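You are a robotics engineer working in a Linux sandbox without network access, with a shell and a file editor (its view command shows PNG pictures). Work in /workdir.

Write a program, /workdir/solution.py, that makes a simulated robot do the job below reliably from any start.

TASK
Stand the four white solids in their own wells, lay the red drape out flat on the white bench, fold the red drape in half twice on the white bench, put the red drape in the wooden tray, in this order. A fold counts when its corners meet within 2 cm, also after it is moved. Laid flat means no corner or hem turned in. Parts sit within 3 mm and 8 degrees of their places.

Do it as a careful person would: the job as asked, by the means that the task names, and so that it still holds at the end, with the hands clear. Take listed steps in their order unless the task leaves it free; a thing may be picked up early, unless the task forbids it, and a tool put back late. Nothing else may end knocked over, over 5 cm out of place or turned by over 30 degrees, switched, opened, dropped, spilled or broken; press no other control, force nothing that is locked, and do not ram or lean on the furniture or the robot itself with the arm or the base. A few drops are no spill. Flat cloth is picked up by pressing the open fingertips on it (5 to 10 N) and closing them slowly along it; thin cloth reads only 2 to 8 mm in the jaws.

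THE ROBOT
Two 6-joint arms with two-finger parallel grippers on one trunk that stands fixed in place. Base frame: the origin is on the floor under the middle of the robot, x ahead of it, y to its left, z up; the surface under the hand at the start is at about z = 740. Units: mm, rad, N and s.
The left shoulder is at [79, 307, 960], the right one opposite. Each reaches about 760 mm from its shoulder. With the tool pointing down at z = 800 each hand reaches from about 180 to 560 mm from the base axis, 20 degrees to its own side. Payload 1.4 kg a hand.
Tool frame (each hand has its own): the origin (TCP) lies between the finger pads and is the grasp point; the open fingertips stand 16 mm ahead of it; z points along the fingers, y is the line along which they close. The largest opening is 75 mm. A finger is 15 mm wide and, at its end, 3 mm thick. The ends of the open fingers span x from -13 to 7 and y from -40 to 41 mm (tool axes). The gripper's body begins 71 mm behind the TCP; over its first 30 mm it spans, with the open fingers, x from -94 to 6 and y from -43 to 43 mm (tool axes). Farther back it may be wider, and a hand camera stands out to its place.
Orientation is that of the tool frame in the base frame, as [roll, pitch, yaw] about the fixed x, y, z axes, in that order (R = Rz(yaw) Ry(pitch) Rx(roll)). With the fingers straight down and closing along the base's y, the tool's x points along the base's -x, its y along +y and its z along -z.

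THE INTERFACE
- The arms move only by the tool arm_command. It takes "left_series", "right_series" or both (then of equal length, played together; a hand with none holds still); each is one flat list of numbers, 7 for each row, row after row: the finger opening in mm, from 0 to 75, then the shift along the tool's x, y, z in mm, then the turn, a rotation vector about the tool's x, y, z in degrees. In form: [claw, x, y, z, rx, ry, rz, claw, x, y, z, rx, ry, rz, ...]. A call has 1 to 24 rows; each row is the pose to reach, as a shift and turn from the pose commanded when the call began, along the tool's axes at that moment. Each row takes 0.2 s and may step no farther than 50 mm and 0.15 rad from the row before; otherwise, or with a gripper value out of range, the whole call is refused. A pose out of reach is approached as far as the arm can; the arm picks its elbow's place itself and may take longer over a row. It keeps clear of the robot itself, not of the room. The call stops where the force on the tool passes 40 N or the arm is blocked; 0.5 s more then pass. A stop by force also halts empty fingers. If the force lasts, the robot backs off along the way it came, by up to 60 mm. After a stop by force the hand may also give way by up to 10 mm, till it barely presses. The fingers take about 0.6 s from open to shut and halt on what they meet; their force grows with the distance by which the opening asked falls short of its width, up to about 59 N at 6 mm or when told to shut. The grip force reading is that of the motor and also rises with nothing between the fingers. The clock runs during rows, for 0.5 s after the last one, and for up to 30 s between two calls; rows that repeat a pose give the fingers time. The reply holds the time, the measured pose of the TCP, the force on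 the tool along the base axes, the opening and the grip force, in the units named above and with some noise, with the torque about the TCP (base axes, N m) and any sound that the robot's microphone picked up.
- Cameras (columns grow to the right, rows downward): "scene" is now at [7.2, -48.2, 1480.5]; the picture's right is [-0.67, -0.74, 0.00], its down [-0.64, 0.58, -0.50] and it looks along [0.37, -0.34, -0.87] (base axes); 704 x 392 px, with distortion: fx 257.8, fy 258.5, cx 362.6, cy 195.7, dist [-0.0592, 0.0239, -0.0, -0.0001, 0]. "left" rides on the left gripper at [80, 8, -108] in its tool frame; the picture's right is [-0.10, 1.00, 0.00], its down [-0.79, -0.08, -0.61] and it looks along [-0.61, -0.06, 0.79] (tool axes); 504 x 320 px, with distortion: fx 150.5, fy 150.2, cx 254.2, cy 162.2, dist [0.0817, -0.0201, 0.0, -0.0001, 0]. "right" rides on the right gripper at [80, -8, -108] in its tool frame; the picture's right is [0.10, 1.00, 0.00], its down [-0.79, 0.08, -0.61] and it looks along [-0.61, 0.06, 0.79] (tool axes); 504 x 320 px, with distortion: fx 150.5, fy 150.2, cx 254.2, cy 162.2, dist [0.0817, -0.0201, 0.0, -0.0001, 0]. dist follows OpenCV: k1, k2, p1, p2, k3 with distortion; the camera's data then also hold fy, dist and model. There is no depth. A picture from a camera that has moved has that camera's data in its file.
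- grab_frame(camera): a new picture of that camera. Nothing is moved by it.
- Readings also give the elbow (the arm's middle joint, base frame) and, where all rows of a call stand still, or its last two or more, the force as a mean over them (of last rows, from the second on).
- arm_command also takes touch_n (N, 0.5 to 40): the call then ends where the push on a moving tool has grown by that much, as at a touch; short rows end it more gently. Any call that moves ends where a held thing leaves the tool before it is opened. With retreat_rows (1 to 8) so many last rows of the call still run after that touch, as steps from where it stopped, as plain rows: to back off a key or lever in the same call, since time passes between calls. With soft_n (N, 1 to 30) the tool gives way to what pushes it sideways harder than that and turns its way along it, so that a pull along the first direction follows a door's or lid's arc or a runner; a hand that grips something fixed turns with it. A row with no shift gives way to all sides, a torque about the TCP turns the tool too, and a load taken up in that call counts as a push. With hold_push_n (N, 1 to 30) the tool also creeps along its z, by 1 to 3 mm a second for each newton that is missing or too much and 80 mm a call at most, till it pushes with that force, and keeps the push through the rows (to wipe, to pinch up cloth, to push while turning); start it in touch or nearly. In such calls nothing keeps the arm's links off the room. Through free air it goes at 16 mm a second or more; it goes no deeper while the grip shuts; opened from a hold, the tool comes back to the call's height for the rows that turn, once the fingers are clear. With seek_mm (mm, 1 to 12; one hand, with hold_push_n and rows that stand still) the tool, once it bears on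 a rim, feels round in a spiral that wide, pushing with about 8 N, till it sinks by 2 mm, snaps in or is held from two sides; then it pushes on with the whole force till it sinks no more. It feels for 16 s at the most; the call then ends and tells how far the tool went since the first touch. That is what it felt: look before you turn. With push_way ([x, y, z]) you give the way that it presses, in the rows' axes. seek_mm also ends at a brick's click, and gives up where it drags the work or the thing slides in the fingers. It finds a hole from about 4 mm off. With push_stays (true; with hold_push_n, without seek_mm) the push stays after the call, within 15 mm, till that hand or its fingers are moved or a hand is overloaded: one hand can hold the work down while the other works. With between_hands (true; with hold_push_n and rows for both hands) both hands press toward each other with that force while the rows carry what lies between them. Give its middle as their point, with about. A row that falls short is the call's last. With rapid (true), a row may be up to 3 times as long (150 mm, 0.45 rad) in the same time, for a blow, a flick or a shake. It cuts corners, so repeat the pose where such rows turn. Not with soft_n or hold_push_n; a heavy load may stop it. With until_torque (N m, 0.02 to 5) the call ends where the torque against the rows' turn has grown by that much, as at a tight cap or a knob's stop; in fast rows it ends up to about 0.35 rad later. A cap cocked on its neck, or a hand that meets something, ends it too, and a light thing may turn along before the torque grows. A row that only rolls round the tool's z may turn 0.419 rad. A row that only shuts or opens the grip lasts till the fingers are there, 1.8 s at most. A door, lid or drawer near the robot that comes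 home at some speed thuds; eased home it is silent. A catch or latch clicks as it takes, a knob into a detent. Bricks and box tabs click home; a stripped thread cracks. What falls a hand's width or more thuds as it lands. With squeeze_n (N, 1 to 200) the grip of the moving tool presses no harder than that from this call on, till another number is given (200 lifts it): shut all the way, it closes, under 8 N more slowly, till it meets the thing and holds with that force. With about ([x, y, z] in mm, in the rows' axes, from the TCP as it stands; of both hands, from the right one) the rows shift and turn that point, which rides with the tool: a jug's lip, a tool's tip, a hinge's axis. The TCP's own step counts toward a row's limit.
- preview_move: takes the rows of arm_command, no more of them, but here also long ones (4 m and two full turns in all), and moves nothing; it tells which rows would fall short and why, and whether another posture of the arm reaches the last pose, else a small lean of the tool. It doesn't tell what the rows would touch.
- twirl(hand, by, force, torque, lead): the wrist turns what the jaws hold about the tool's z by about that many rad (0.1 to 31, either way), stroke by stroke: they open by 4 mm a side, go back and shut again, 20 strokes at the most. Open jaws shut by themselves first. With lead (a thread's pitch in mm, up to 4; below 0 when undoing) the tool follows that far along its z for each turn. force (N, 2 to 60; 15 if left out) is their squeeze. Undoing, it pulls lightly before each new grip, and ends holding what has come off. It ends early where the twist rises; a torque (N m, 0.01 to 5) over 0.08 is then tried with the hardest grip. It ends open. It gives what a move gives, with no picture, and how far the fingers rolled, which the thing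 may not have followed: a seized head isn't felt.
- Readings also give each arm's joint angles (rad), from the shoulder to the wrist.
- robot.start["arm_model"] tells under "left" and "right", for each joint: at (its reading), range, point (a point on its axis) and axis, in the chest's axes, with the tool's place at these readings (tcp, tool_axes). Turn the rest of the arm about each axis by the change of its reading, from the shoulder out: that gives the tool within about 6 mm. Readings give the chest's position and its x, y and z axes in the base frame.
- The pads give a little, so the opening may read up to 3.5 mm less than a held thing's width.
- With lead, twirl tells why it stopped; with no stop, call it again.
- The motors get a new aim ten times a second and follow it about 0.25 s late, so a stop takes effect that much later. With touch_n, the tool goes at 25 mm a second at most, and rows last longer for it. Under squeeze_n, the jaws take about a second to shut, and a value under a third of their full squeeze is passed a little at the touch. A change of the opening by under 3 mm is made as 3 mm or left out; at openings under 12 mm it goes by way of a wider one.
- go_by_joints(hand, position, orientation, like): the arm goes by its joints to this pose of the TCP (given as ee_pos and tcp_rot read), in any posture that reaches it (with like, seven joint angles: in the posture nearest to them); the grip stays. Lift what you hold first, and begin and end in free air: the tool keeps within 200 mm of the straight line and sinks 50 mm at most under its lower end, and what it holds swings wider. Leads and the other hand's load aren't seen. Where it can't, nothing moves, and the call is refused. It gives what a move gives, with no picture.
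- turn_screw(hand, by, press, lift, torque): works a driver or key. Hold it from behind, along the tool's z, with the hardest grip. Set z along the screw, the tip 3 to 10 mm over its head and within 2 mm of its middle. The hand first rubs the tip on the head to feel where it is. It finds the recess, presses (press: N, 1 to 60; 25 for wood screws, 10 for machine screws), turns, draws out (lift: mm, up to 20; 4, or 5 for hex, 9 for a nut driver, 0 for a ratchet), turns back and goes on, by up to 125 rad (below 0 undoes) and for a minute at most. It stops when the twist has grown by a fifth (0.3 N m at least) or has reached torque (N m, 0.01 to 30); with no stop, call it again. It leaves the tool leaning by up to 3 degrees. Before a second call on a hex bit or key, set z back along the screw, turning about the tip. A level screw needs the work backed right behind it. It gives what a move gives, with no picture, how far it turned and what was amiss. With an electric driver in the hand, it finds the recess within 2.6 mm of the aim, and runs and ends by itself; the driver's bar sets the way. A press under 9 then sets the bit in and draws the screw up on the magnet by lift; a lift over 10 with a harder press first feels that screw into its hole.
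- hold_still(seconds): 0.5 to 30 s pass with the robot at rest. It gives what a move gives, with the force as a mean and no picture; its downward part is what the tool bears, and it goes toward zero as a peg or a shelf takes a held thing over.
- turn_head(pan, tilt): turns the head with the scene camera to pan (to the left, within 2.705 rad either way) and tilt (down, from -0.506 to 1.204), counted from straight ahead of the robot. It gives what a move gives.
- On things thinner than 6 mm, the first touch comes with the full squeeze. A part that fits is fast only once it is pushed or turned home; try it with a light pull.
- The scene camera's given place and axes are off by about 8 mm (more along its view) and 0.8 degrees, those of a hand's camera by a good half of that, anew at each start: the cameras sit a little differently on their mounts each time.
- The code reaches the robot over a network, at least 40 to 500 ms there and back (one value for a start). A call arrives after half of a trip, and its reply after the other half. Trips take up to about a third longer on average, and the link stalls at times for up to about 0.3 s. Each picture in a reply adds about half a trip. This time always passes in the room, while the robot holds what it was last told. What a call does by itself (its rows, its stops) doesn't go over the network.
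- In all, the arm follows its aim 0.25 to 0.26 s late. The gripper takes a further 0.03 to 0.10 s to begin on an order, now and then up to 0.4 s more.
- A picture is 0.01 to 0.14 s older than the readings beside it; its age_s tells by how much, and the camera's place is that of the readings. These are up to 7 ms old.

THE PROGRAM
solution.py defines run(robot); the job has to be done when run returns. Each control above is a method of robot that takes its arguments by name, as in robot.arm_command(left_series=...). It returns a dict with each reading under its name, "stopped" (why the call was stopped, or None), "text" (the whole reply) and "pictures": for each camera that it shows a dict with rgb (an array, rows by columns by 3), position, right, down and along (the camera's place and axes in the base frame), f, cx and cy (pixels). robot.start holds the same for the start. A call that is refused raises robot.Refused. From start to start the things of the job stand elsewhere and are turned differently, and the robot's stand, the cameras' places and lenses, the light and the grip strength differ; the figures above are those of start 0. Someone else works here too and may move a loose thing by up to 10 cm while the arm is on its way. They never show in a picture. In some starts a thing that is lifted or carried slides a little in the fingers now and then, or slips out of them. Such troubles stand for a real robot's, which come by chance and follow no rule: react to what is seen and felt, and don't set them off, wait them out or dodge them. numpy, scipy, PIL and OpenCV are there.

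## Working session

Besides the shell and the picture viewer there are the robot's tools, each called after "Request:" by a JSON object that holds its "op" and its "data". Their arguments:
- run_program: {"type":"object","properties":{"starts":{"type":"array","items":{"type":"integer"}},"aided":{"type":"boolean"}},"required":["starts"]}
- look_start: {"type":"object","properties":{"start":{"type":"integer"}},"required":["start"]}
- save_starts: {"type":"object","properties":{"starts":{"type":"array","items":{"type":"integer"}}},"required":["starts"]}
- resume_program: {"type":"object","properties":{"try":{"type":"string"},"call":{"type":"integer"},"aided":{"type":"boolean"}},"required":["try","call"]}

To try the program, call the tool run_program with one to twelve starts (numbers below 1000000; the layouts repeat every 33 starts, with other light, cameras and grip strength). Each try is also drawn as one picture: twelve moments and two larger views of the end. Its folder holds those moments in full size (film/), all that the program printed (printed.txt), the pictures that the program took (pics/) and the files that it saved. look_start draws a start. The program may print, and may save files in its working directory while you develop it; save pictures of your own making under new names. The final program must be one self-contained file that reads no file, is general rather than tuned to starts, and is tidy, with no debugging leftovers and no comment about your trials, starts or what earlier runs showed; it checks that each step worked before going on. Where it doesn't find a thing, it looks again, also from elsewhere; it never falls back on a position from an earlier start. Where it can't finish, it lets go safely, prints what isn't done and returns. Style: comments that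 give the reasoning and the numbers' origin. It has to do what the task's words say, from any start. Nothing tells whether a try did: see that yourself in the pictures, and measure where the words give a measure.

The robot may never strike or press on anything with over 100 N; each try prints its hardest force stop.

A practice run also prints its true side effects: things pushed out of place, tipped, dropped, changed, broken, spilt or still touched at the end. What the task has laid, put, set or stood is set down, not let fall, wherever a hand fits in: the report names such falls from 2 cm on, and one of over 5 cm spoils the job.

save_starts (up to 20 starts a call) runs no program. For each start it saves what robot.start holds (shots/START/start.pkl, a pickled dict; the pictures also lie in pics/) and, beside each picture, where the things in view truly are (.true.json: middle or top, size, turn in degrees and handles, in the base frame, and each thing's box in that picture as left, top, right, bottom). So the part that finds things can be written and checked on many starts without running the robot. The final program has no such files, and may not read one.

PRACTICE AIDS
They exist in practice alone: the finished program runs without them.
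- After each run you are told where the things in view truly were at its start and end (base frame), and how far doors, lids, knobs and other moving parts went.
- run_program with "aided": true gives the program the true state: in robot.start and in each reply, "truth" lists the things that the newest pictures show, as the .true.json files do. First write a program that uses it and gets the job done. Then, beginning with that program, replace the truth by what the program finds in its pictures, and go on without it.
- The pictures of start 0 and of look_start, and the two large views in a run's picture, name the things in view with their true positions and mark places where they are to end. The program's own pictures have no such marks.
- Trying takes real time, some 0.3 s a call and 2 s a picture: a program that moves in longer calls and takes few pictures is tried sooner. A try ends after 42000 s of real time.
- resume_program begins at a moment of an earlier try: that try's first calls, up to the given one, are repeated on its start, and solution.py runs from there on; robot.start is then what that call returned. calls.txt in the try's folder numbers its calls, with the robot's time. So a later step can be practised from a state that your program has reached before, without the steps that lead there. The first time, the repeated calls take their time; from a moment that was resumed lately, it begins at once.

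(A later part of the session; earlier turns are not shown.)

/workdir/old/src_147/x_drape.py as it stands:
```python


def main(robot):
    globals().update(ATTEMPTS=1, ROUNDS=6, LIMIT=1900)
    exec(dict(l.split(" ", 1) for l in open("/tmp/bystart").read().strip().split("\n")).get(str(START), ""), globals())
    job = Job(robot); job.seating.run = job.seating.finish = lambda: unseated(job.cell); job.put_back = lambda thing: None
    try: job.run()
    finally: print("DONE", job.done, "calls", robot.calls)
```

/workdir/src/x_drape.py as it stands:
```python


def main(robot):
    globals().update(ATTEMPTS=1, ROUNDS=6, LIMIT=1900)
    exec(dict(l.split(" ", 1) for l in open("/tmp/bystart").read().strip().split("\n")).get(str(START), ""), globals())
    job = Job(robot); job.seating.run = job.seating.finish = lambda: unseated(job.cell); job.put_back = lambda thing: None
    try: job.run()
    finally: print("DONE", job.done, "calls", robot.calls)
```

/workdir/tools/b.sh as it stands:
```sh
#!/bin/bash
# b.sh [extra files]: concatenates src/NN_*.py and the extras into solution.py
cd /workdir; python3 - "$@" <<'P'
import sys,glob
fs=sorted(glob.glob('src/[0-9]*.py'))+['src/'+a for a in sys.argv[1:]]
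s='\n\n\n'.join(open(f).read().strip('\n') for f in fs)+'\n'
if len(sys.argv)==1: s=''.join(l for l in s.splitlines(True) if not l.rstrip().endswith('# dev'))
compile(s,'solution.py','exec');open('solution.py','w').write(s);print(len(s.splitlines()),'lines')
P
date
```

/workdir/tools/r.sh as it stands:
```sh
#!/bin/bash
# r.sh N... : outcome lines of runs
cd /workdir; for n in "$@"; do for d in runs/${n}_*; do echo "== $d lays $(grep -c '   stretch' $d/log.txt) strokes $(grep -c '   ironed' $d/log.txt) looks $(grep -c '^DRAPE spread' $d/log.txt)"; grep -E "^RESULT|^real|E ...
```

```bash
cd /workdir; sed -i 's/ATTEMPTS=1, ROUNDS=6, LIMIT=1900/ATTEMPTS=1, ROUNDS=7, LIMIT=4200, CHECK=40/' src/x_drape.py; tools/b.sh x_dev.py x_drape.py
```

```text
3222 lines
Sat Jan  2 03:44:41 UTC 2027
```

Request:
{"op": "run_program", "data": {"starts": [1,2,3,5,6,7,9,10,11,14,16,19], "aided": true}}

```text
start 1: the program ran to its end; ended at 504 s after 232 calls; force stops 0; side effects: none; picture: runs/151_start1/film.png
truly, at the start (base frame, mm): wooden holder middle [511.0, 524.0, 752.0], turned 50.0 degrees; white cube middle [234.0, 455.0, 770.0], turned -93.0 degrees; white cylinder middle [388.0, 456.0, 764.0], turned -86.0 degrees; white six-sided prism middle [321.0, 588.0, 776.0], turned -102.0 degrees; white ball middle [238.0, 539.0, 774.0], turned -93.0 degrees; red drape middle [443.0, 166.0, 758.0], its own corners [[483.0, 195.0, 740.0], [377.0, 268.0, 745.0], [440.0, 133.0, 741.0], [558.0, 116.0, 741.0]], 23% lying open; drape tray top [326.0, -211.0, 745.0], turned -95.0 degrees; parts board middle [276.0, 494.0, 747.0], turned -93.0 degrees; wooden tray middle [326.0, -211.0, 754.0], turned -95.0 degrees
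truly, at the end (base frame, mm): wooden holder middle [511.0, 524.0, 752.0], turned 50.0 degrees; white cube middle [235.0, 462.0, 770.0], turned -90.0 degrees; white cylinder middle [388.0, 456.0, 764.0], turned -86.0 degrees; white six-sided prism middle [317.0, 599.0, 776.0], turned -101.0 degrees; white ball middle [235.0, 546.0, 774.0], turned -90.0 degrees; red drape middle [427.0, 157.0, 743.0], its own corners [[319.0, 352.0, 741.0], [607.0, 339.0, 762.0], [609.0, -39.0, 741.0], [238.0, -19.0, 753.0]], 87% lying open; white bench top [496.0, 190.0, 740.0], turned 90.0 degrees; drape tray top [308.0, -256.0, 745.0], turned -90.0 degrees; parts board middle [275.0, 504.0, 747.0], turned -90.0 degrees

start 2: the program ran to its end; ended at 640 s after 308 calls; force stops 0; side effects: none; picture: runs/151_start2/film.png
truly, at the start (base frame, mm): wooden holder middle [477.0, 643.0, 752.0], turned 172.0 degrees; white cube middle [232.0, 491.0, 770.0], turned -103.0 degrees; white cylinder middle [347.0, 537.0, 780.0], turned -168.0 degrees; white six-sided prism middle [307.0, 627.0, 776.0], turned 104.0 degrees; white ball middle [220.0, 584.0, 774.0], turned -98.0 degrees; red drape middle [452.0, 211.0, 764.0], its own corners [[482.0, 237.0, 741.0], [381.0, 309.0, 741.0], [442.0, 174.0, 742.0], [541.0, 133.0, 741.0]], 22% lying open; white bench top [496.0, 240.0, 740.0], turned 90.0 degrees; drape tray top [363.0, -4.0, 745.0], turned -81.0 degrees; wooden tray middle [363.0, -4.0, 754.0], turned -81.0 degrees; parts board middle [254.0, 537.0, 747.0], turned -98.0 degrees
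truly, at the end (base frame, mm): wooden holder middle [477.0, 643.0, 752.0], turned 172.0 degrees; white cube middle [232.0, 491.0, 770.0], turned -103.0 degrees; white cylinder middle [347.0, 537.0, 780.0], turned -168.0 degrees; white six-sided prism middle [307.0, 627.0, 776.0], turned 104.0 degrees; white ball middle [220.0, 584.0, 774.0], turned -98.0 degrees; red drape middle [360.0, -33.0, 748.0], its own corners [[475.0, -102.0, 748.0], [471.0, -105.0, 749.0], [477.0, -83.0, 746.0], [475.0, -90.0, 746.0]], 26% lying open; white bench top [496.0, 240.0, 740.0], turned 90.0 degrees; drape tray top [336.0, -28.0, 745.0], turned -70.0 degrees; parts board middle [254.0, 537.0, 747.0], turned -98.0 degrees

start 3: the program ran to its end; ended at 489 s after 214 calls; force stops 0; side effects: none; picture: runs/151_start3/film.png
truly, at the start (base frame, mm): wooden holder middle [518.0, 488.0, 752.0], turned 123.0 degrees; white cube middle [228.0, 381.0, 770.0], turned -77.0 degrees; white cylinder middle [336.0, 376.0, 783.0], turned 109.0 degrees; white six-sided prism middle [278.0, 503.0, 779.0], turned -68.0 degrees; white ball middle [209.0, 463.0, 774.0], turned -77.0 degrees; red drape middle [380.0, 122.0, 759.0], its own corners [[412.0, 154.0, 741.0], [303.0, 226.0, 741.0], [370.0, 54.0, 741.0], [491.0, 42.0, 741.0]], 25% lying open; white bench top [496.0, 140.0, 740.0], turned 90.0 degrees; drape tray top [343.0, -281.0, 745.0], turned -92.0 degrees; parts board middle [257.0, 431.0, 747.0], turned -77.0 degrees; wooden tray middle [343.0, -281.0, 754.0], turned -92.0 degrees
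truly, at the end (base frame, mm): wooden holder middle [518.0, 488.0, 752.0], turned 123.0 degrees; white cube middle [228.0, 381.0, 770.0], turned -77.0 degrees; white cylinder middle [336.0, 376.0, 783.0], turned 109.0 degrees; white six-sided prism middle [278.0, 503.0, 779.0], turned -68.0 degrees; white ball middle [209.0, 463.0, 774.0], turned -77.0 degrees; red drape middle [435.0, 96.0, 742.0], its own corners [[580.0, 283.0, 741.0], [252.0, 300.0, 741.0], [236.0, -87.0, 748.0], [624.0, -91.0, 741.0]], 91% lying open; white bench top [496.0, 140.0, 740.0], turned 90.0 degrees; drape tray top [343.0, -281.0, 745.0], turned -92.0 degrees; parts board middle [257.0, 431.0, 747.0], turned -77.0 degrees

start 5: the program ran to its end; ended at 482 s after 231 calls; force stops 0; side effects: drape tray was pushed out of place; picture: runs/151_start5/film.png
truly, at the start (base frame, mm): wooden holder middle [525.0, 409.0, 752.0], turned 157.0 degrees; white cube middle [226.0, 429.0, 770.0], turned -84.0 degrees; white cylinder middle [306.0, 437.0, 783.0], turned -84.0 degrees; white six-sided prism middle [318.0, 531.0, 779.0], turned -72.0 degrees; white ball middle [217.0, 512.0, 774.0], turned -84.0 degrees; red drape middle [380.0, 161.0, 762.0], its own corners [[400.0, 188.0, 740.0], [295.0, 250.0, 741.0], [379.0, 95.0, 741.0], [499.0, 101.0, 743.0]], 23% lying open; white bench top [496.0, 140.0, 740.0], turned 90.0 degrees; drape tray top [319.0, -105.0, 745.0], turned -96.0 degrees; wooden tray middle [319.0, -105.0, 754.0], turned -96.0 degrees; parts board middle [261.0, 475.0, 747.0], turned -84.0 degrees
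truly, at the end (base frame, mm): wooden holder middle [525.0, 409.0, 752.0], turned 157.0 degrees; white cube middle [226.0, 429.0, 770.0], turned -84.0 degrees; white cylinder middle [306.0, 437.0, 783.0], turned -84.0 degrees; white six-sided prism middle [318.0, 531.0, 779.0], turned -72.0 degrees; white ball middle [217.0, 512.0, 774.0], turned -84.0 degrees; red drape middle [522.0, 67.0, 742.0], its own corners [[502.0, 240.0, 746.0], [413.0, 290.0, 752.0], [349.0, -92.0, 741.0], [504.0, -131.0, 742.0]], 65% lying open; white bench top [496.0, 140.0, 740.0], turned 90.0 degrees; drape tray top [318.0, -309.0, 745.0], turned -96.0 degrees; parts board middle [261.0, 475.0, 747.0], turned -84.0 degrees

start 6: the program ran to its end; ended at 560 s after 238 calls; force stops 0; side effects: drape tray was pushed out of place; picture: runs/151_start6/film.png
truly, at the start (base frame, mm): wooden holder middle [494.0, 431.0, 752.0], turned -25.0 degrees; white cube middle [221.0, 424.0, 770.0], turned -101.0 degrees; white cylinder middle [289.0, 375.0, 783.0], turned 150.0 degrees; white six-sided prism middle [345.0, 509.0, 779.0], turned 170.0 degrees; white ball middle [238.0, 506.0, 774.0], turned -101.0 degrees; red drape middle [393.0, 151.0, 759.0], its own corners [[430.0, 183.0, 740.0], [327.0, 264.0, 741.0], [404.0, 106.0, 741.0], [517.0, 75.0, 741.0]], 22% lying open; white bench top [496.0, 140.0, 740.0], turned 90.0 degrees; drape tray top [375.0, -179.0, 745.0], turned -82.0 degrees; parts board middle [269.0, 457.0, 747.0], turned -101.0 degrees; wooden tray middle [375.0, -179.0, 754.0], turned -82.0 degrees
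truly, at the end (base frame, mm): wooden holder middle [494.0, 431.0, 752.0], turned -25.0 degrees; white cube middle [221.0, 424.0, 770.0], turned -101.0 degrees; white cylinder middle [288.0, 379.0, 783.0], turned 154.0 degrees; white six-sided prism middle [345.0, 509.0, 779.0], turned 170.0 degrees; white ball middle [238.0, 506.0, 774.0], turned -101.0 degrees; red drape middle [446.0, 117.0, 744.0], its own corners [[619.0, 45.0, 747.0], [644.0, 246.0, 755.0], [295.0, 288.0, 754.0], [266.0, 86.0, 741.0]], 62% lying open; white bench top [496.0, 140.0, 740.0], turned 90.0 degrees; drape tray top [381.0, -316.0, 745.0], turned -82.0 degrees; parts board middle [269.0, 457.0, 747.0], turned -101.0 degrees

start 7: the program ran to its end; ended at 615 s after 258 calls; force stops 1, the hardest at 40 N; side effects: drape tray was pushed out of place; picture: runs/151_start7/film.png
truly, at the start (base frame, mm): wooden holder middle [627.0, -114.0, 752.0], turned 38.0 degrees; white cube middle [450.0, 145.0, 770.0], turned -162.0 degrees; white cylinder middle [475.0, 69.0, 783.0], turned -162.0 degrees; white six-sided prism middle [555.0, 95.0, 779.0], turned -162.0 degrees; white ball middle [530.0, 171.0, 774.0], turned -162.0 degrees; red drape middle [311.0, -259.0, 759.0], its own corners [[362.0, -270.0, 741.0], [337.0, -134.0, 741.0], [288.0, -278.0, 741.0], [317.0, -384.0, 741.0]], 24% lying open; white bench top [414.0, -287.0, 740.0], turned 45.0 degrees; wooden tray middle [82.0, -457.0, 754.0], turned -147.0 degrees; parts board middle [502.0, 120.0, 747.0], turned -162.0 degrees
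truly, at the end (base frame, mm): wooden holder middle [764.0, -108.0, 752.0], turned 39.0 degrees; white cube middle [450.0, 145.0, 770.0], turned -162.0 degrees; white cylinder middle [475.0, 69.0, 783.0], turned -162.0 degrees; white six-sided prism middle [555.0, 95.0, 779.0], turned -162.0 degrees; white ball middle [530.0, 171.0, 774.0], turned -162.0 degrees; red drape middle [411.0, -212.0, 741.0], its own corners [[219.0, -417.0, 741.0], [225.0, -30.0, 741.0], [600.0, -13.0, 748.0], [606.0, -394.0, 754.0]], 99% lying open; white bench top [414.0, -287.0, 740.0], turned 45.0 degrees; drape tray top [46.0, -497.0, 745.0], turned -147.0 degrees; wooden tray middle [46.0, -497.0, 754.0], turned -147.0 degrees

start 9: the program ran to its end; ended at 573 s after 244 calls; force stops 0; side effects: drape tray was pushed out of place; picture: runs/151_start9/film.png
truly, at the start (base frame, mm): wooden holder middle [477.0, 417.0, 752.0], turned -177.0 degrees; white cube middle [301.0, 442.0, 770.0], turned -180.0 degrees; white cylinder middle [270.0, 332.0, 764.0], turned 174.0 degrees; white six-sided prism middle [282.0, 503.0, 779.0], turned -89.0 degrees; white ball middle [202.0, 502.0, 774.0], turned -89.0 degrees; red drape middle [388.0, 149.0, 761.0], its own corners [[428.0, 183.0, 741.0], [303.0, 241.0, 741.0], [376.0, 89.0, 741.0], [492.0, 74.0, 741.0]], 22% lying open; white bench top [496.0, 140.0, 740.0], turned 90.0 degrees; drape tray top [376.0, -105.0, 745.0], turned -85.0 degrees; wooden tray middle [376.0, -105.0, 754.0], turned -85.0 degrees; parts board middle [242.0, 460.0, 747.0], turned -89.0 degrees
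truly, at the end (base frame, mm): wooden holder middle [477.0, 417.0, 752.0], turned -177.0 degrees; white cube middle [301.0, 442.0, 770.0], turned -180.0 degrees; white cylinder middle [255.0, 342.0, 764.0], turned 170.0 degrees; white six-sided prism middle [282.0, 503.0, 779.0], turned -89.0 degrees; white ball middle [202.0, 502.0, 774.0], turned -89.0 degrees; red drape middle [475.0, 118.0, 747.0], its own corners [[426.0, 244.0, 741.0], [608.0, 202.0, 741.0], [564.0, -78.0, 753.0], [358.0, -33.0, 761.0]], 61% lying open; white bench top [496.0, 140.0, 740.0], turned 90.0 degrees; drape tray top [375.0, -292.0, 745.0], turned -89.0 degrees; parts board middle [242.0, 460.0, 747.0], turned -89.0 degrees

start 10: the program ran to its end; ended at 676 s after 295 calls; force stops 0; side effects: drape tray was pushed out of place; picture: runs/151_start10/film.png
truly, at the start (base frame, mm): wooden holder middle [518.0, 482.0, 752.0], turned -74.0 degrees; white cube middle [252.0, 510.0, 770.0], turned -114.0 degrees; white cylinder middle [325.0, 478.0, 783.0], turned -114.0 degrees; white six-sided prism middle [331.0, 599.0, 779.0], turned -84.0 degrees; white ball middle [183.0, 595.0, 764.0], turned -114.0 degrees; red drape middle [355.0, 187.0, 759.0], its own corners [[380.0, 223.0, 741.0], [259.0, 276.0, 741.0], [375.0, 142.0, 741.0], [458.0, 123.0, 741.0]], 24% lying open; white bench top [496.0, 190.0, 740.0], turned 90.0 degrees; drape tray top [387.0, -94.0, 745.0], turned -81.0 degrees; parts board middle [305.0, 532.0, 747.0], turned -114.0 degrees; wooden tray middle [387.0, -94.0, 754.0], turned -81.0 degrees
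truly, at the end (base frame, mm): wooden holder middle [518.0, 482.0, 752.0], turned -74.0 degrees; white cube middle [252.0, 510.0, 770.0], turned -114.0 degrees; white cylinder middle [325.0, 478.0, 783.0], turned -114.0 degrees; white six-sided prism middle [331.0, 599.0, 779.0], turned -84.0 degrees; white ball middle [183.0, 595.0, 764.0], turned -114.0 degrees; red drape middle [368.0, 36.0, 749.0], its own corners [[447.0, -86.0, 748.0], [511.0, 57.0, 741.0], [444.0, 12.0, 741.0], [440.0, -93.0, 747.0]], 32% lying open; white bench top [496.0, 190.0, 740.0], turned 90.0 degrees; drape tray top [385.0, -264.0, 745.0], turned -81.0 degrees; parts board middle [305.0, 532.0, 747.0], turned -114.0 degrees

start 11: the program ran to its end; ended at 491 s after 203 calls; force stops 0; side effects: none; picture: runs/151_start11/film.png
truly, at the start (base frame, mm): wooden holder middle [488.0, 548.0, 752.0], turned -85.0 degrees; white cube middle [242.0, 462.0, 768.0], turned -160.0 degrees; white cylinder middle [314.0, 492.0, 783.0], turned -144.0 degrees; white six-sided prism middle [353.0, 572.0, 776.0], turned 12.0 degrees; white ball middle [222.0, 594.0, 774.0], turned -88.0 degrees; red drape middle [423.0, 275.0, 759.0], its own corners [[461.0, 298.0, 740.0], [354.0, 370.0, 741.0], [413.0, 244.0, 743.0], [533.0, 193.0, 741.0]], 21% lying open; white bench top [496.0, 240.0, 740.0], turned 90.0 degrees; drape tray top [355.0, -187.0, 745.0], turned -96.0 degrees; parts board middle [263.0, 554.0, 747.0], turned -88.0 degrees; wooden tray middle [355.0, -187.0, 754.0], turned -96.0 degrees
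truly, at the end (base frame, mm): wooden holder middle [488.0, 548.0, 752.0], turned -85.0 degrees; white cube middle [242.0, 462.0, 768.0], turned -160.0 degrees; white cylinder middle [314.0, 492.0, 783.0], turned -144.0 degrees; white six-sided prism middle [353.0, 572.0, 776.0], turned 12.0 degrees; white ball middle [222.0, 594.0, 774.0], turned -88.0 degrees; red drape middle [381.0, 145.0, 744.0], its own corners [[618.0, 269.0, 741.0], [251.0, 377.0, 746.0], [187.0, 68.0, 741.0], [458.0, -57.0, 741.0]], 78% lying open; white bench top [496.0, 240.0, 740.0], turned 90.0 degrees; drape tray top [355.0, -187.0, 745.0], turned -96.0 degrees; parts board middle [263.0, 554.0, 747.0], turned -88.0 degrees

start 14: the program ran to its end; ended at 469 s after 228 calls; force stops 0; side effects: drape tray was pushed out of place; picture: runs/151_start14/film.png
truly, at the start (base frame, mm): wooden holder middle [497.0, 415.0, 752.0], turned -136.0 degrees; white cube middle [238.0, 416.0, 770.0], turned -89.0 degrees; white cylinder middle [307.0, 362.0, 780.0], turned 14.0 degrees; white six-sided prism middle [333.0, 531.0, 779.0], turned 101.0 degrees; white ball middle [236.0, 500.0, 774.0], turned -89.0 degrees; red drape middle [458.0, 135.0, 761.0], its own corners [[477.0, 160.0, 740.0], [384.0, 229.0, 741.0], [453.0, 72.0, 742.0], [552.0, 55.0, 741.0]], 21% lying open; drape tray top [330.0, -174.0, 745.0], turned -79.0 degrees; parts board middle [277.0, 458.0, 747.0], turned -89.0 degrees; wooden tray middle [330.0, -174.0, 754.0], turned -79.0 degrees
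truly, at the end (base frame, mm): wooden holder middle [497.0, 415.0, 752.0], turned -136.0 degrees; white cube middle [238.0, 416.0, 770.0], turned -89.0 degrees; white cylinder middle [307.0, 362.0, 780.0], turned 14.0 degrees; white six-sided prism middle [333.0, 531.0, 779.0], turned 101.0 degrees; white ball middle [236.0, 500.0, 774.0], turned -89.0 degrees; red drape middle [416.0, 70.0, 742.0], its own corners [[216.0, 250.0, 746.0], [237.0, -136.0, 743.0], [589.0, -111.0, 741.0], [595.0, 281.0, 741.0]], 95% lying open; white bench top [496.0, 140.0, 740.0], turned 90.0 degrees; drape tray top [335.0, -330.0, 745.0], turned -88.0 degrees; parts board middle [277.0, 458.0, 747.0], turned -89.0 degrees

start 16: the program ran to its end; ended at 510 s after 246 calls; force stops 0; side effects: drape tray was pushed out of place; picture: runs/151_start16/film.png
truly, at the start (base frame, mm): wooden holder middle [631.0, -21.0, 752.0], turned 172.0 degrees; white cube middle [394.0, 101.0, 770.0], turned -137.0 degrees; white cylinder middle [422.0, 34.0, 783.0], turned -104.0 degrees; white six-sided prism middle [490.0, 91.0, 779.0], turned -134.0 degrees; white ball middle [455.0, 159.0, 774.0], turned -137.0 degrees; red drape middle [338.0, -218.0, 759.0], its own corners [[376.0, -208.0, 741.0], [336.0, -94.0, 741.0], [301.0, -280.0, 741.0], [411.0, -329.0, 744.0]], 25% lying open; white bench top [414.0, -287.0, 740.0], turned 45.0 degrees; parts board middle [452.0, 101.0, 747.0], turned -137.0 degrees; wooden tray middle [46.0, -465.0, 754.0], turned -122.0 degrees
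truly, at the end (base frame, mm): wooden holder middle [654.0, 26.0, 752.0], turned 172.0 degrees; white cube middle [394.0, 101.0, 770.0], turned -137.0 degrees; white cylinder middle [422.0, 34.0, 783.0], turned -104.0 degrees; white six-sided prism middle [490.0, 91.0, 779.0], turned -134.0 degrees; white ball middle [455.0, 159.0, 774.0], turned -137.0 degrees; red drape middle [465.0, -272.0, 742.0], its own corners [[328.0, -67.0, 745.0], [302.0, -459.0, 741.0], [469.0, -479.0, 743.0], [447.0, -93.0, 742.0]], 68% lying open; white bench top [414.0, -287.0, 740.0], turned 45.0 degrees; drape tray top [-24.0, -470.0, 745.0], turned -122.0 degrees; wooden tray middle [-24.0, -470.0, 754.0], turned -122.0 degrees

start 19: the program ran to its end; ended at 910 s after 430 calls; force stops 0; side effects: none; picture: runs/151_start19/film.png
truly, at the start (base frame, mm): wooden holder middle [459.0, 532.0, 752.0], turned -99.0 degrees; white cube middle [215.0, 409.0, 770.0], turned -93.0 degrees; white cylinder middle [295.0, 404.0, 783.0], turned -93.0 degrees; white six-sided prism middle [299.0, 508.0, 779.0], turned 129.0 degrees; white ball middle [220.0, 493.0, 774.0], turned -93.0 degrees; red drape middle [421.0, 164.0, 759.0], its own corners [[463.0, 191.0, 741.0], [356.0, 266.0, 741.0], [407.0, 133.0, 743.0], [510.0, 80.0, 741.0]], 22% lying open; white bench top [496.0, 140.0, 740.0], turned 90.0 degrees; drape tray top [342.0, -145.0, 745.0], turned -87.0 degrees; parts board middle [257.0, 448.0, 747.0], turned -93.0 degrees; wooden tray middle [342.0, -145.0, 754.0], turned -87.0 degrees
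truly, at the end (base frame, mm): wooden holder middle [459.0, 532.0, 752.0], turned -99.0 degrees; white cube middle [215.0, 409.0, 770.0], turned -93.0 degrees; white cylinder middle [273.0, 426.0, 783.0], turned -102.0 degrees; white six-sided prism middle [299.0, 508.0, 779.0], turned 129.0 degrees; white ball middle [220.0, 493.0, 774.0], turned -93.0 degrees; red drape middle [364.0, -109.0, 748.0], its own corners [[491.0, -140.0, 747.0], [492.0, -142.0, 746.0], [489.0, -148.0, 746.0], [488.0, -143.0, 748.0]], 26% lying open; white bench top [496.0, 140.0, 740.0], turned 90.0 degrees; drape tray top [343.0, -126.0, 745.0], turned -70.0 degrees; parts board middle [257.0, 449.0, 747.0], turned -93.0 degrees
```

```bash
cd /workdir; tools/r.sh 151
```

```text
== runs/151_start1 lays 6 strokes 0 looks 7
 ! stopped in row 6 (left hand): the held thing left the tool
spread 528 z [ 1 23 1 11] top 24.0 open 0.89 call 200 real 2101
Giving this up: the drape would not lie flat.
DONE 1 calls 232
real 2433 cpu 23
== runs/151_start10 lays 6 strokes 0 looks 5
spread 532 z [ 1 1 12 17] top 22.0 open 0.91 call 113 real 975
spread 548 z [12 2 1 1] top 13.0 open 0.98 call 167 real 1583
flat [388 391 388 387 545 553] z [9 2 1 1] top 11.0 open 0.98 call 188 real 1693
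fold1 [15 32] z [5 1 1 1] top 24.0 open 0.51 call 227 real 1978
fold2 166 z [8 1 1 7] top 28.0 open 0.32 call 290 real 2492
Laying the drape out again: the corners of the fold do not meet.
Giving this up: the drape did not come out right in any attempt.
DONE 2 calls 295
real 2504 cpu 22
== runs/151_start11 lays 6 strokes 0 looks 7
Giving this up: the drape would not lie flat.
DONE 1 calls 203
real 2237 cpu 21
== runs/151_start14 lays 6 strokes 0 looks 7
spread 549 z [1 1 1 1] top 13.0 open 0.96 call 120 real 907
spread 550 z [6 3 1 1] top 16.0 open 0.95 call 228 real 2062
Giving this up: the drape would not lie flat.
DONE 1 calls 228
real 2062 cpu 22
== runs/151_start16 lays 6 strokes 0 looks 7
 ! left hand out of reach, approached as far as the arm can: row 16 (row 16: the arm would meet the robot's body; short by 4.0 mm and 0.017 
spread 526 z [1 1 9 1] top 28.0 open 0.9 call 223 real 1897
Giving this up: the drape would not lie flat.
DONE 1 calls 246
real 2095 cpu 23
== runs/151_start19 lays 8 strokes 1 looks 7
spread 541 z [ 1 1 6 13] top 13.0 open 0.96 call 179 real 1692
spread 550 z [ 4 1 11 1] top 11.0 open 0.99 call 229 real 2291
flat [390 383 391 386 546 549] z [ 5 1 10 1] top 10.0 open 0.97 call 250 real 2370
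fold1 [ 4 11] z [ 1 1 10 1] top 10.0 open 0.51 call 294 real 2574
fold2 21 z [2 1 1 2] top 22.0 open 0.26 call 353 real 2922
end 8 z [7 6 6 8] top 24.0 open 0.26 call 423 real 3245
DONE 4 calls 430
real 3263 cpu 30
== runs/151_start2 lays 4 strokes 1 looks 3
spread 550 z [1 1 1 4] top 8.0 open 0.98 call 117 real 915
flat [388 393 394 388 553 551] z [1 1 1 4] top 7.0 open 0.98 call 128 real 964
fold1 [2 4] z [1 1 1 1] top 13.0 open 0.5 call 167 real 1252
fold2 18 z [2 3 1 1] top 21.0 open 0.26 call 231 real 1889
end 23 z [8 9 6 6] top 28.0 open 0.26 call 301 real 2320
DONE 4 calls 308
real 2340 cpu 24
== runs/151_start3 lays 6 strokes 0 looks 7
spread 539 z [9 1 1 1] top 20.0 open 0.95 call 103 real 893
spread 547 z [10 1 1 1] top 10.0 open 0.97 call 132 real 1241
spread 549 z [6 1 3 9] top 11.0 open 0.97 call 163 real 1619
spread 540 z [1 1 8 1] top 24.0 open 0.91 call 214 real 2204
Giving this up: the drape would not lie flat.
DONE 1 calls 214
real 2204 cpu 19
== runs/151_start5 lays 6 strokes 0 looks 7
spread 532 z [2 1 4 1] top 20.0 open 0.95 call 207 real 1889
Giving this up: the drape would not lie flat.
DONE 1 calls 231
real 2088 cpu 22
== runs/151_start6 lays 6 strokes 0 looks 7
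spread 537 z [1 1 2 1] top 19.0 open 0.92 call 182 real 1723
Giving this up: the drape would not lie flat.
DONE 1 calls 238
real 2349 cpu 23
== runs/151_start7 lays 6 strokes 0 looks 7
 ! stopped in row 10 (right hand): the force on the tool passed its limit at 40 N (the readings are from after the stop)
spread 549 z [ 2 12 1 1] top 14.0 open 0.96 call 174 real 1395
spread 555 z [ 1 1 8 14] top 14.0 open 0.99 call 258 real 2319
Giving this up: the drape would not lie flat.
DONE 1 calls 258
real 2319 cpu 23
== runs/151_start9 lays 6 strokes 0 looks 7
Giving this up: the drape would not lie flat.
DONE 1 calls 244
real 2519 cpu 24
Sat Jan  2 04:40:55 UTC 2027
```

```bash
cd /workdir; python3 tools/seq.py 230 151 1 3 5 6 9; cp v/a.png v/b.png; python3 tools/seq.py 230 151 7 11 14 16 19
```

```text
(no output)
```

View /workdir/v/b.png

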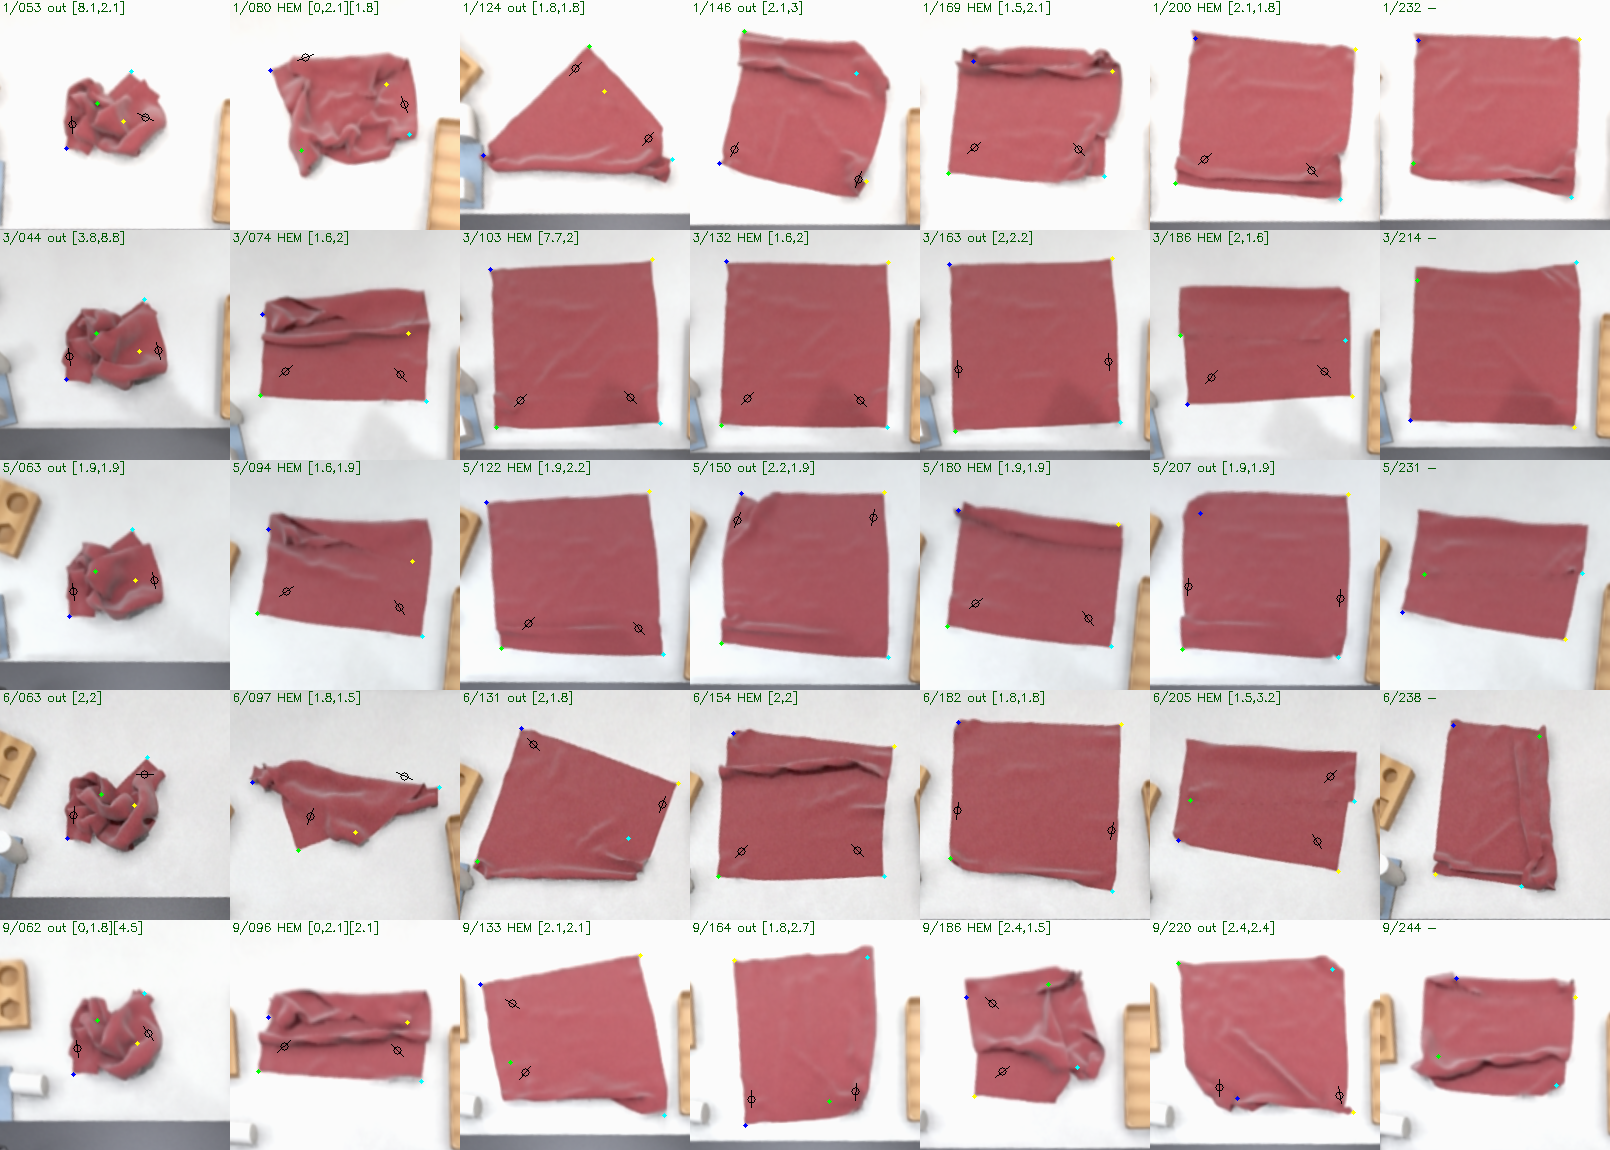

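View /workdir/v/a.png

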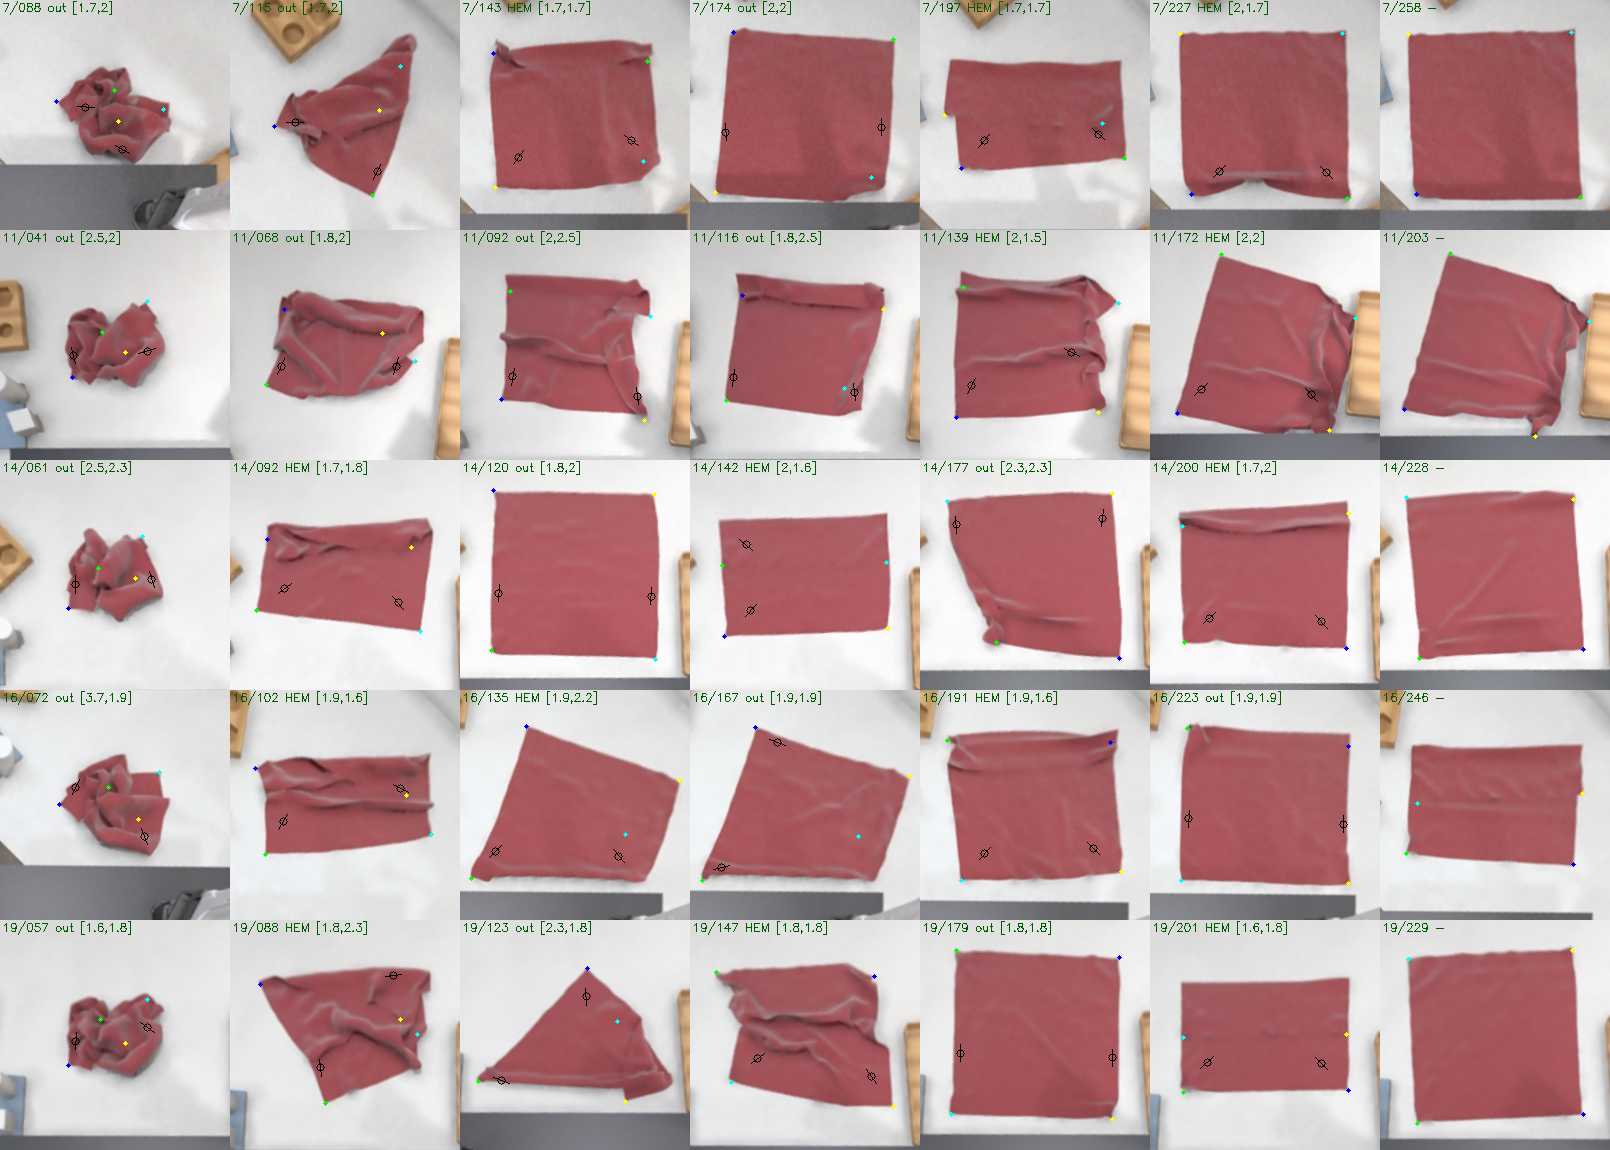

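```bash
cd /workdir; for s in 2 10 19; do echo "== $s"; sed -n '/^RESULT flat/,$p' runs/151_start$s/log.txt | grep -E '^T |RESULT|quad|ends|misses|stretch|berth|beyond|packet|turned|shift' | sed 's/\. / /g; s/\.\]/]/g; s/  */ /g; s/\[ /[/g; s/ \]/]/g; s/RESULT/R/' | cut -c1-150; done
```

```text
== 2
R flat [388 393 394 388 553 551] z [1 1 1 4] top 7.0 open 0.98 call 128 real 964
 quad [444 200.9] len [388.7 390.8 389.9 393.6] blunt [2.8 0 6.3 3.8] waves [3.4 1.4 3.5 2.6] area 0.978
T before x -199,189,195,-199 y 193,198,-195,-194 z 1,1,1,4 top 7 tip -506,239,222 w0.0 tip -420,-725,225 w0.0 
 ends [-0.2 0.2] [-0.7 -1] [-0.8]
 misses [0.5 0.8]
T pressed x -199,189,195,-199 y 193,198,-195,-194 z 1,1,1,4 top 5 tip -2,180,-3 w47.7 tip -2,-184,4 w49.9 
T shut x -185,175,179,-179 y 194,198,-198,-198 z 1,1,1,4 top 22 tip -2,179,1 w1.9 tip 0,-183,7 w2.2 
 stretch 400 379
T hang x 148,156,160,143 y 200,200,-186,-185 z 30,33,21,23 top 227 tip 155,188,213 w1.9 tip 147,-190,206 w2.2 
 quad [389.5 197.3] len [194.6 397.9 196.3 391.3] blunt [4.4 3.8 2.5 3.3] waves [3.3 2.9 0.7 2.1] area 0.489
T folded x 52,56,72,70 y 202,201,-186,-185 z 1,1,1,1 top 13 
R fold1 [2 4] z [1 1 1 1] top 13.0 open 0.5 call 167 real 1252
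 quad [389.4 197.5] len [194 397 196.3 391.3] blunt [4.9 3.8 2.2 3.4] waves [3.5 3 1.3 2.3] area 0.488
 turned [440 177.5] 10
 quad [437.2 179.1] len [397.1 195.4 388.8 197.7] blunt [0.8 3.6 1.6 4.7] waves [2 1.2 1.5 3.2] area 0.493
 packet [380 100] 0
T before x 191,188,-197,-195 y -100,-104,-97,-96 z 1,1,1,1 top 11 tip -378,415,226 w0.0 tip -631,-516,224 w0.0 
 ends [-0.1 -1.2] [-2.1 -0.4] [6.9 -0.9]
 misses [2.4 -0.7]
 misses [1.7 -0.7]
 misses [-0.2 -0.7]
T pressed x 191,188,-196,-195 y -100,-104,-94,-93 z 1,1,1,1 top 9 tip -2,87,-2 w50.6 tip 0,-72,6 w50.2 
T shut x 174,173,-182,-180 y -100,-104,-93,-93 z 1,1,1,1 top 21 tip -1,87,1 w2.2 tip -1,-72,12 w2.9 
 stretch 198 169
T hang x 152,153,131,141 y -97,-100,-92,-94 z 13,19,18,16 top 220 tip 155,83,202 w2.2 tip 144,-86,205 w2.9 WORST 23
 quad [355.5 92] len [192.6 194.3 195.8 200.8] blunt [2.9 0.7 3.2 4.2] waves [2.5 2.5 1.2 1.6] area 0.247
T folded x 69,64,52,63 y -110,-113,-103,-106 z 2,3,1,1 top 21 WORST 18
R fold2 18 z [2 3 1 1] top 21.0 open 0.26 call 231 real 1889
 quad [355.6 92] len [193.6 194.1 195.9 202] blunt [5 0.3 2.5 5] waves [2.8 2.5 1 2.2] area 0.247
T stow x 133,128,118,128 y 170,167,179,175 z 2,3,1,1 top 21 WORST 18
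 beyond 400 ahead -239 aside 286 turn -0.18
 berth [345 -25] [624.3 76.7] 20 [0 0]
 quad [618.5 73.1] len [189.9 197.9 193.9 202.7] blunt [6.2 2.9 5 5.3] waves [2.4 2.2 1.6 2.3] area 0.245
shift tray [-6.5 170.7] 11 0.97 right [-0 -137 -2] 5.0 0 call 248
 quad [618.8 72.9] len [188.7 197.2 192.2 204.5] blunt [7 3.4 4.9 4.5] waves [2.4 2.9 2.8 2.8] area 0.244
T stow x 391,386,373,385 y -98,-100,-91,-94 z 2,3,1,1 top 21 WORST 19
 beyond 400 ahead 3 aside 0 turn -0.00
T over x 391,386,373,385 y -98,-100,-91,-94 z 2,3,1,1 top 21 WORST 19
T under x 398,393,382,392 y -102,-104,-94,-97 z 2,3,1,1 top 24 tip 237,84,14 w41.0 tip 231,-74,18 w38.7 WORST 18
T clasped x 400,395,385,397 y -108,-110,-99,-102 z 3,3,1,1 top 27 tip 238,83,14 w2.2 tip 232,-75,15 w9.9 WORST 17
T lifted x 350,344,342,353 y -118,-120,-104,-108 z 4,4,1,2 top 48 tip 201,82,36 w2.2 tip 190,-74,35 w9.6 WORST 15
T drawn x 89,84,99,94 y -114,-116,-96,-103 z 8,9,6,7 top 39 tip -62,77,25 w2.2 tip -72,-77,21 w9.6 WORST 24
 quad [350.2 -33.4] len [197.5 200.3 196 215.6] blunt [14.6 2.2 1.7 10.2] waves [1.5 8.7 2.9 5.6] area 0.260
T stow x 89,84,98,94 y -113,-116,-95,-102 z 8,9,6,7 top 27 WORST 24
 beyond 116 ahead -286 aside -7 turn -0.04
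 quad [367.6 -28] len [202.3 198 182.8 213.1] blunt [12.5 3.6 0.9 8.3] waves [1.3 7.5 5 4.3] area 0.255
R end 23 z [8 9 6 6] top 28.0 open 0.26 call 301 real 2320
T end x 105,100,113,109 y -115,-116,-97,-103 z 8,9,6,6 top 28 WORST 22
== 10
R flat [388 391 388 387 545 553] z [9 2 1 1] top 11.0 open 0.98 call 188 real 1693
 quad [421.8 156.3] len [388.3 389.5 381.2 395] blunt [2.1 2.4 -1.1 6.4] waves [2.3 2.4 2.1 6.9] area 0.978
T before x 191,-196,-192,195 y 191,195,-196,-196 z 9,2,1,1 top 11 tip -440,355,225 w0.0 tip -499,-609,225 w0.0 
 ends [1.2 -0.7] [0.3 0.4] [0.6]
 misses [1.2 0.7]
T pressed x 191,-196,-192,195 y 190,195,-196,-196 z 9,2,1,1 top 11 tip -1,179,-2 w48.4 tip -1,-180,0 w48.4 
T shut x 167,-153,-183,179 y 198,207,-186,-192 z 7,2,1,1 top 23 tip -1,177,2 w2.2 tip -3,-181,5 w1.8 
 stretch 400 367
T hang x 160,120,148,165 y 195,205,-174,-187 z 31,48,19,28 top 219 tip 148,186,205 w2.2 tip 149,-181,204 w1.8 
 quad [393.2 128] len [196.9 402.1 184.6 396.1] blunt [7.4 17.5 1.2 2.9] waves [6.1 2.6 1.8 7] area 0.496
T folded x 61,32,68,76 y 201,215,-175,-188 z 5,1,1,1 top 24 
R fold1 [15 32] z [5 1 1 1] top 24.0 open 0.51 call 227 real 1978
 quad [393.4 127.8] len [197.1 401.4 184.5 395.2] blunt [7.1 17.2 1 3.2] waves [7.3 3 1.8 6.5] area 0.495
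 turned [420 107.8] 20
 quad [420.4 109.3] len [405.4 192.9 397.9 198.9] blunt [11.1 3.1 1.9 10] waves [4.2 1.9 5.4 10] area 0.502
 packet [380 20] 0
T before x 190,204,-187,-199 y -93,-66,-97,-104 z 5,1,1,1 top 23 tip -282,519,222 w0.0 tip -648,-372,224 w0.0 
 ends [-1.6 -1.1] [-4.6] [6.9 0.8]
 misses [3.9 -0.8]
 misses [2.5 -0.9]
 misses [-1.7 -1]
 misses [-0.5 -0.9]
T pressed x 189,204,-187,-199 y -94,-66,-96,-104 z 5,1,1,1 top 25 tip -6,83,0 w49.9 tip 2,-78,2 w50.0 
T shut x 175,191,-170,-178 y -94,-62,-97,-106 z 6,1,2,1 top 29 tip -4,82,4 w2.0 tip 2,-78,6 w2.2 
 stretch 197 177
T hang x 165,205,140,151 y -96,19,-19,-98 z 27,1,1,23 top 222 tip 149,85,206 w2.0 tip 144,-92,206 w2.2 
 quad [352 21.6] len [187 210.5 178.2 257.2] blunt [-0.1 1.4 4.1 0.2] waves [5.7 2.5 1.7 63.3] area 0.307
T folded x 67,131,64,60 y -106,37,-8,-113 z 8,1,1,7 top 28 
R fold2 166 z [8 1 1 7] top 28.0 open 0.32 call 290 real 2492
== 19
R flat [390 383 391 386 546 549] z [5 1 10 1] top 10.0 open 0.97 call 250 real 2370
 quad [430.8 122.6] len [388.1 389.1 381.5 397.8] blunt [7.1 3.4 1 3.9] waves [2 1.2 2 4.7] area 0.974
T before x -195,-190,192,191 y 191,-199,-194,197 z 5,1,10,1 top 10 tip -450,385,225 w0.0 tip -498,-582,224 w0.0 
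 ends [0.8 0.9] [-2.5 -4.3] [1.4 1.7]
 misses [1 4.9]
 misses [1 2.1]
 misses [0.9 -1.4]
T pressed x -195,-190,192,191 y 191,-199,-194,197 z 5,1,10,1 top 10 tip -4,182,-1 w49.4 tip 2,-180,-2 w48.4 
T shut x -183,-175,183,175 y 192,-199,-191,200 z 4,1,10,1 top 18 tip -6,185,2 w1.8 tip 4,-180,3 w1.8 
 stretch 402 371
T hang x 144,134,161,150 y 193,-192,-183,191 z 26,21,22,28 top 221 tip 150,186,207 w1.8 tip 144,-184,201 w1.8 
 quad [397.2 87.7] len [200.3 398 195.3 393.3] blunt [6 2.3 1.3 3.2] waves [1.1 2.1 1 2.6] area 0.499
T folded x 74,69,73,76 y 189,-202,-197,192 z 1,1,10,1 top 10 
R fold1 [4 11] z [1 1 10 1] top 10.0 open 0.51 call 294 real 2574
 quad [397.2 87.5] len [200.5 398.5 195.7 392.5] blunt [5.6 3 1.7 3.4] waves [1 2.2 0.8 2.8] area 0.498
 turned [420 107.5] 15
 quad [418.4 102.9] len [401.7 194.8 395.4 196.5] blunt [3.4 3.2 5.5 4.8] waves [0.9 3.2 1.1 4.5] area 0.498
 packet [380 0] 0
T before x 195,-197,-191,198 y -93,-99,-102,-95 z 1,1,10,1 top 10 tip -300,513,224 w0.0 tip -630,-395,225 w0.0 
 ends [0.3 1.8] [-1.7 -0] [3.1]
 misses [2.1 -0.7]
 misses [0.4 -0.6]
T pressed x 195,-197,-190,198 y -93,-99,-102,-95 z 1,1,10,1 top 10 tip -2,81,1 w50.2 tip 4,-79,-1 w48.4 
T shut x 178,-183,-178,180 y -92,-84,-85,-91 z 1,1,10,1 top 26 tip 0,80,5 w2.3 tip 3,-77,4 w3.1 
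 stretch 177 158
T hang x 151,144,122,153 y -77,-87,-88,-79 z 22,20,32,27 top 229 tip 149,76,210 w2.3 tip 148,-82,205 w3.1 WORST 32
 quad [357.5 -7.7] len [195.4 194 197.4 200.7] blunt [1 0.9 4.9 9.8] waves [1.6 1.3 1 1.9] area 0.248
T folded x 70,70,52,69 y -100,-102,-111,-104 z 2,1,1,2 top 22 WORST 21
R fold2 21 z [2 1 1 2] top 22.0 open 0.26 call 353 real 2922
 quad [357.5 -7.6] len [195.3 194.5 197.3 201.4] blunt [1.1 1.6 4.8 9.1] waves [1.2 1.4 1.2 2] area 0.248
T stow x 128,128,109,126 y 177,175,168,173 z 2,1,1,2 top 22 WORST 21
 beyond 380 ahead -255 aside 276 turn -0.08
 berth [345 -125] [624.3 -23.3] 20 [0 0]
 quad [624.3 -19.6] len [195.8 196.5 193.7 197.6] blunt [2.3 1.1 5.7 10.6] waves [3.2 1.6 1.9 3.6] area 0.247
shift tray [9 165.1] 16 0.96 right [35 137 -2] 5.0 0 call 370
 quad [624.9 -19.5] len [196.3 196.5 194.2 198] blunt [2.3 1.1 5.7 11.6] waves [3.1 1.8 2.1 2.9] area 0.247
T stow x 388,388,369,387 y -88,-90,-98,-92 z 2,1,1,2 top 22 WORST 21
 beyond 403 ahead 1 aside 2 turn 0.00
T over x 388,388,369,387 y -88,-90,-98,-92 z 2,1,1,2 top 22 WORST 21
T under x 396,396,377,395 y -88,-90,-98,-91 z 2,1,1,2 top 19 tip 229,82,14 w38.7 tip 227,-76,14 w39.0 WORST 21
T clasped x 405,405,386,400 y -86,-89,-98,-87 z 3,1,1,3 top 29 tip 236,77,18 w1.8 tip 229,-76,15 w2.6 WORST 22
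T lifted x 353,355,337,348 y -102,-105,-111,-103 z 2,1,1,3 top 51 tip 196,84,36 w1.8 tip 187,-74,36 w2.6 WORST 19
T drawn x 100,102,96,95 y -100,-104,-107,-102 z 7,6,6,8 top 38 tip -64,76,26 w1.8 tip -70,-78,24 w2.6 WORST 8
 quad [359.5 -124.1] len [187.9 190.2 194.5 200.1] blunt [2.1 -0.8 -1.1 6.3] waves [5.1 9.5 1.4 1.5] area 0.250
T stow x 101,102,95,96 y -99,-103,-106,-101 z 7,6,6,8 top 26 WORST 8
 beyond 110 ahead -284 aside -6 turn 0.00
 quad [365.8 -107.5] len [191.8 201.5 194 203.7] blunt [3.8 2.6 3.5 9.7] waves [3.9 7.1 5.1 3.6] area 0.251
R end 8 z [7 6 6 8] top 24.0 open 0.26 call 423 real 3245
T end x 132,132,127,128 y -66,-68,-73,-68 z 7,6,6,8 top 24 WORST 8
```

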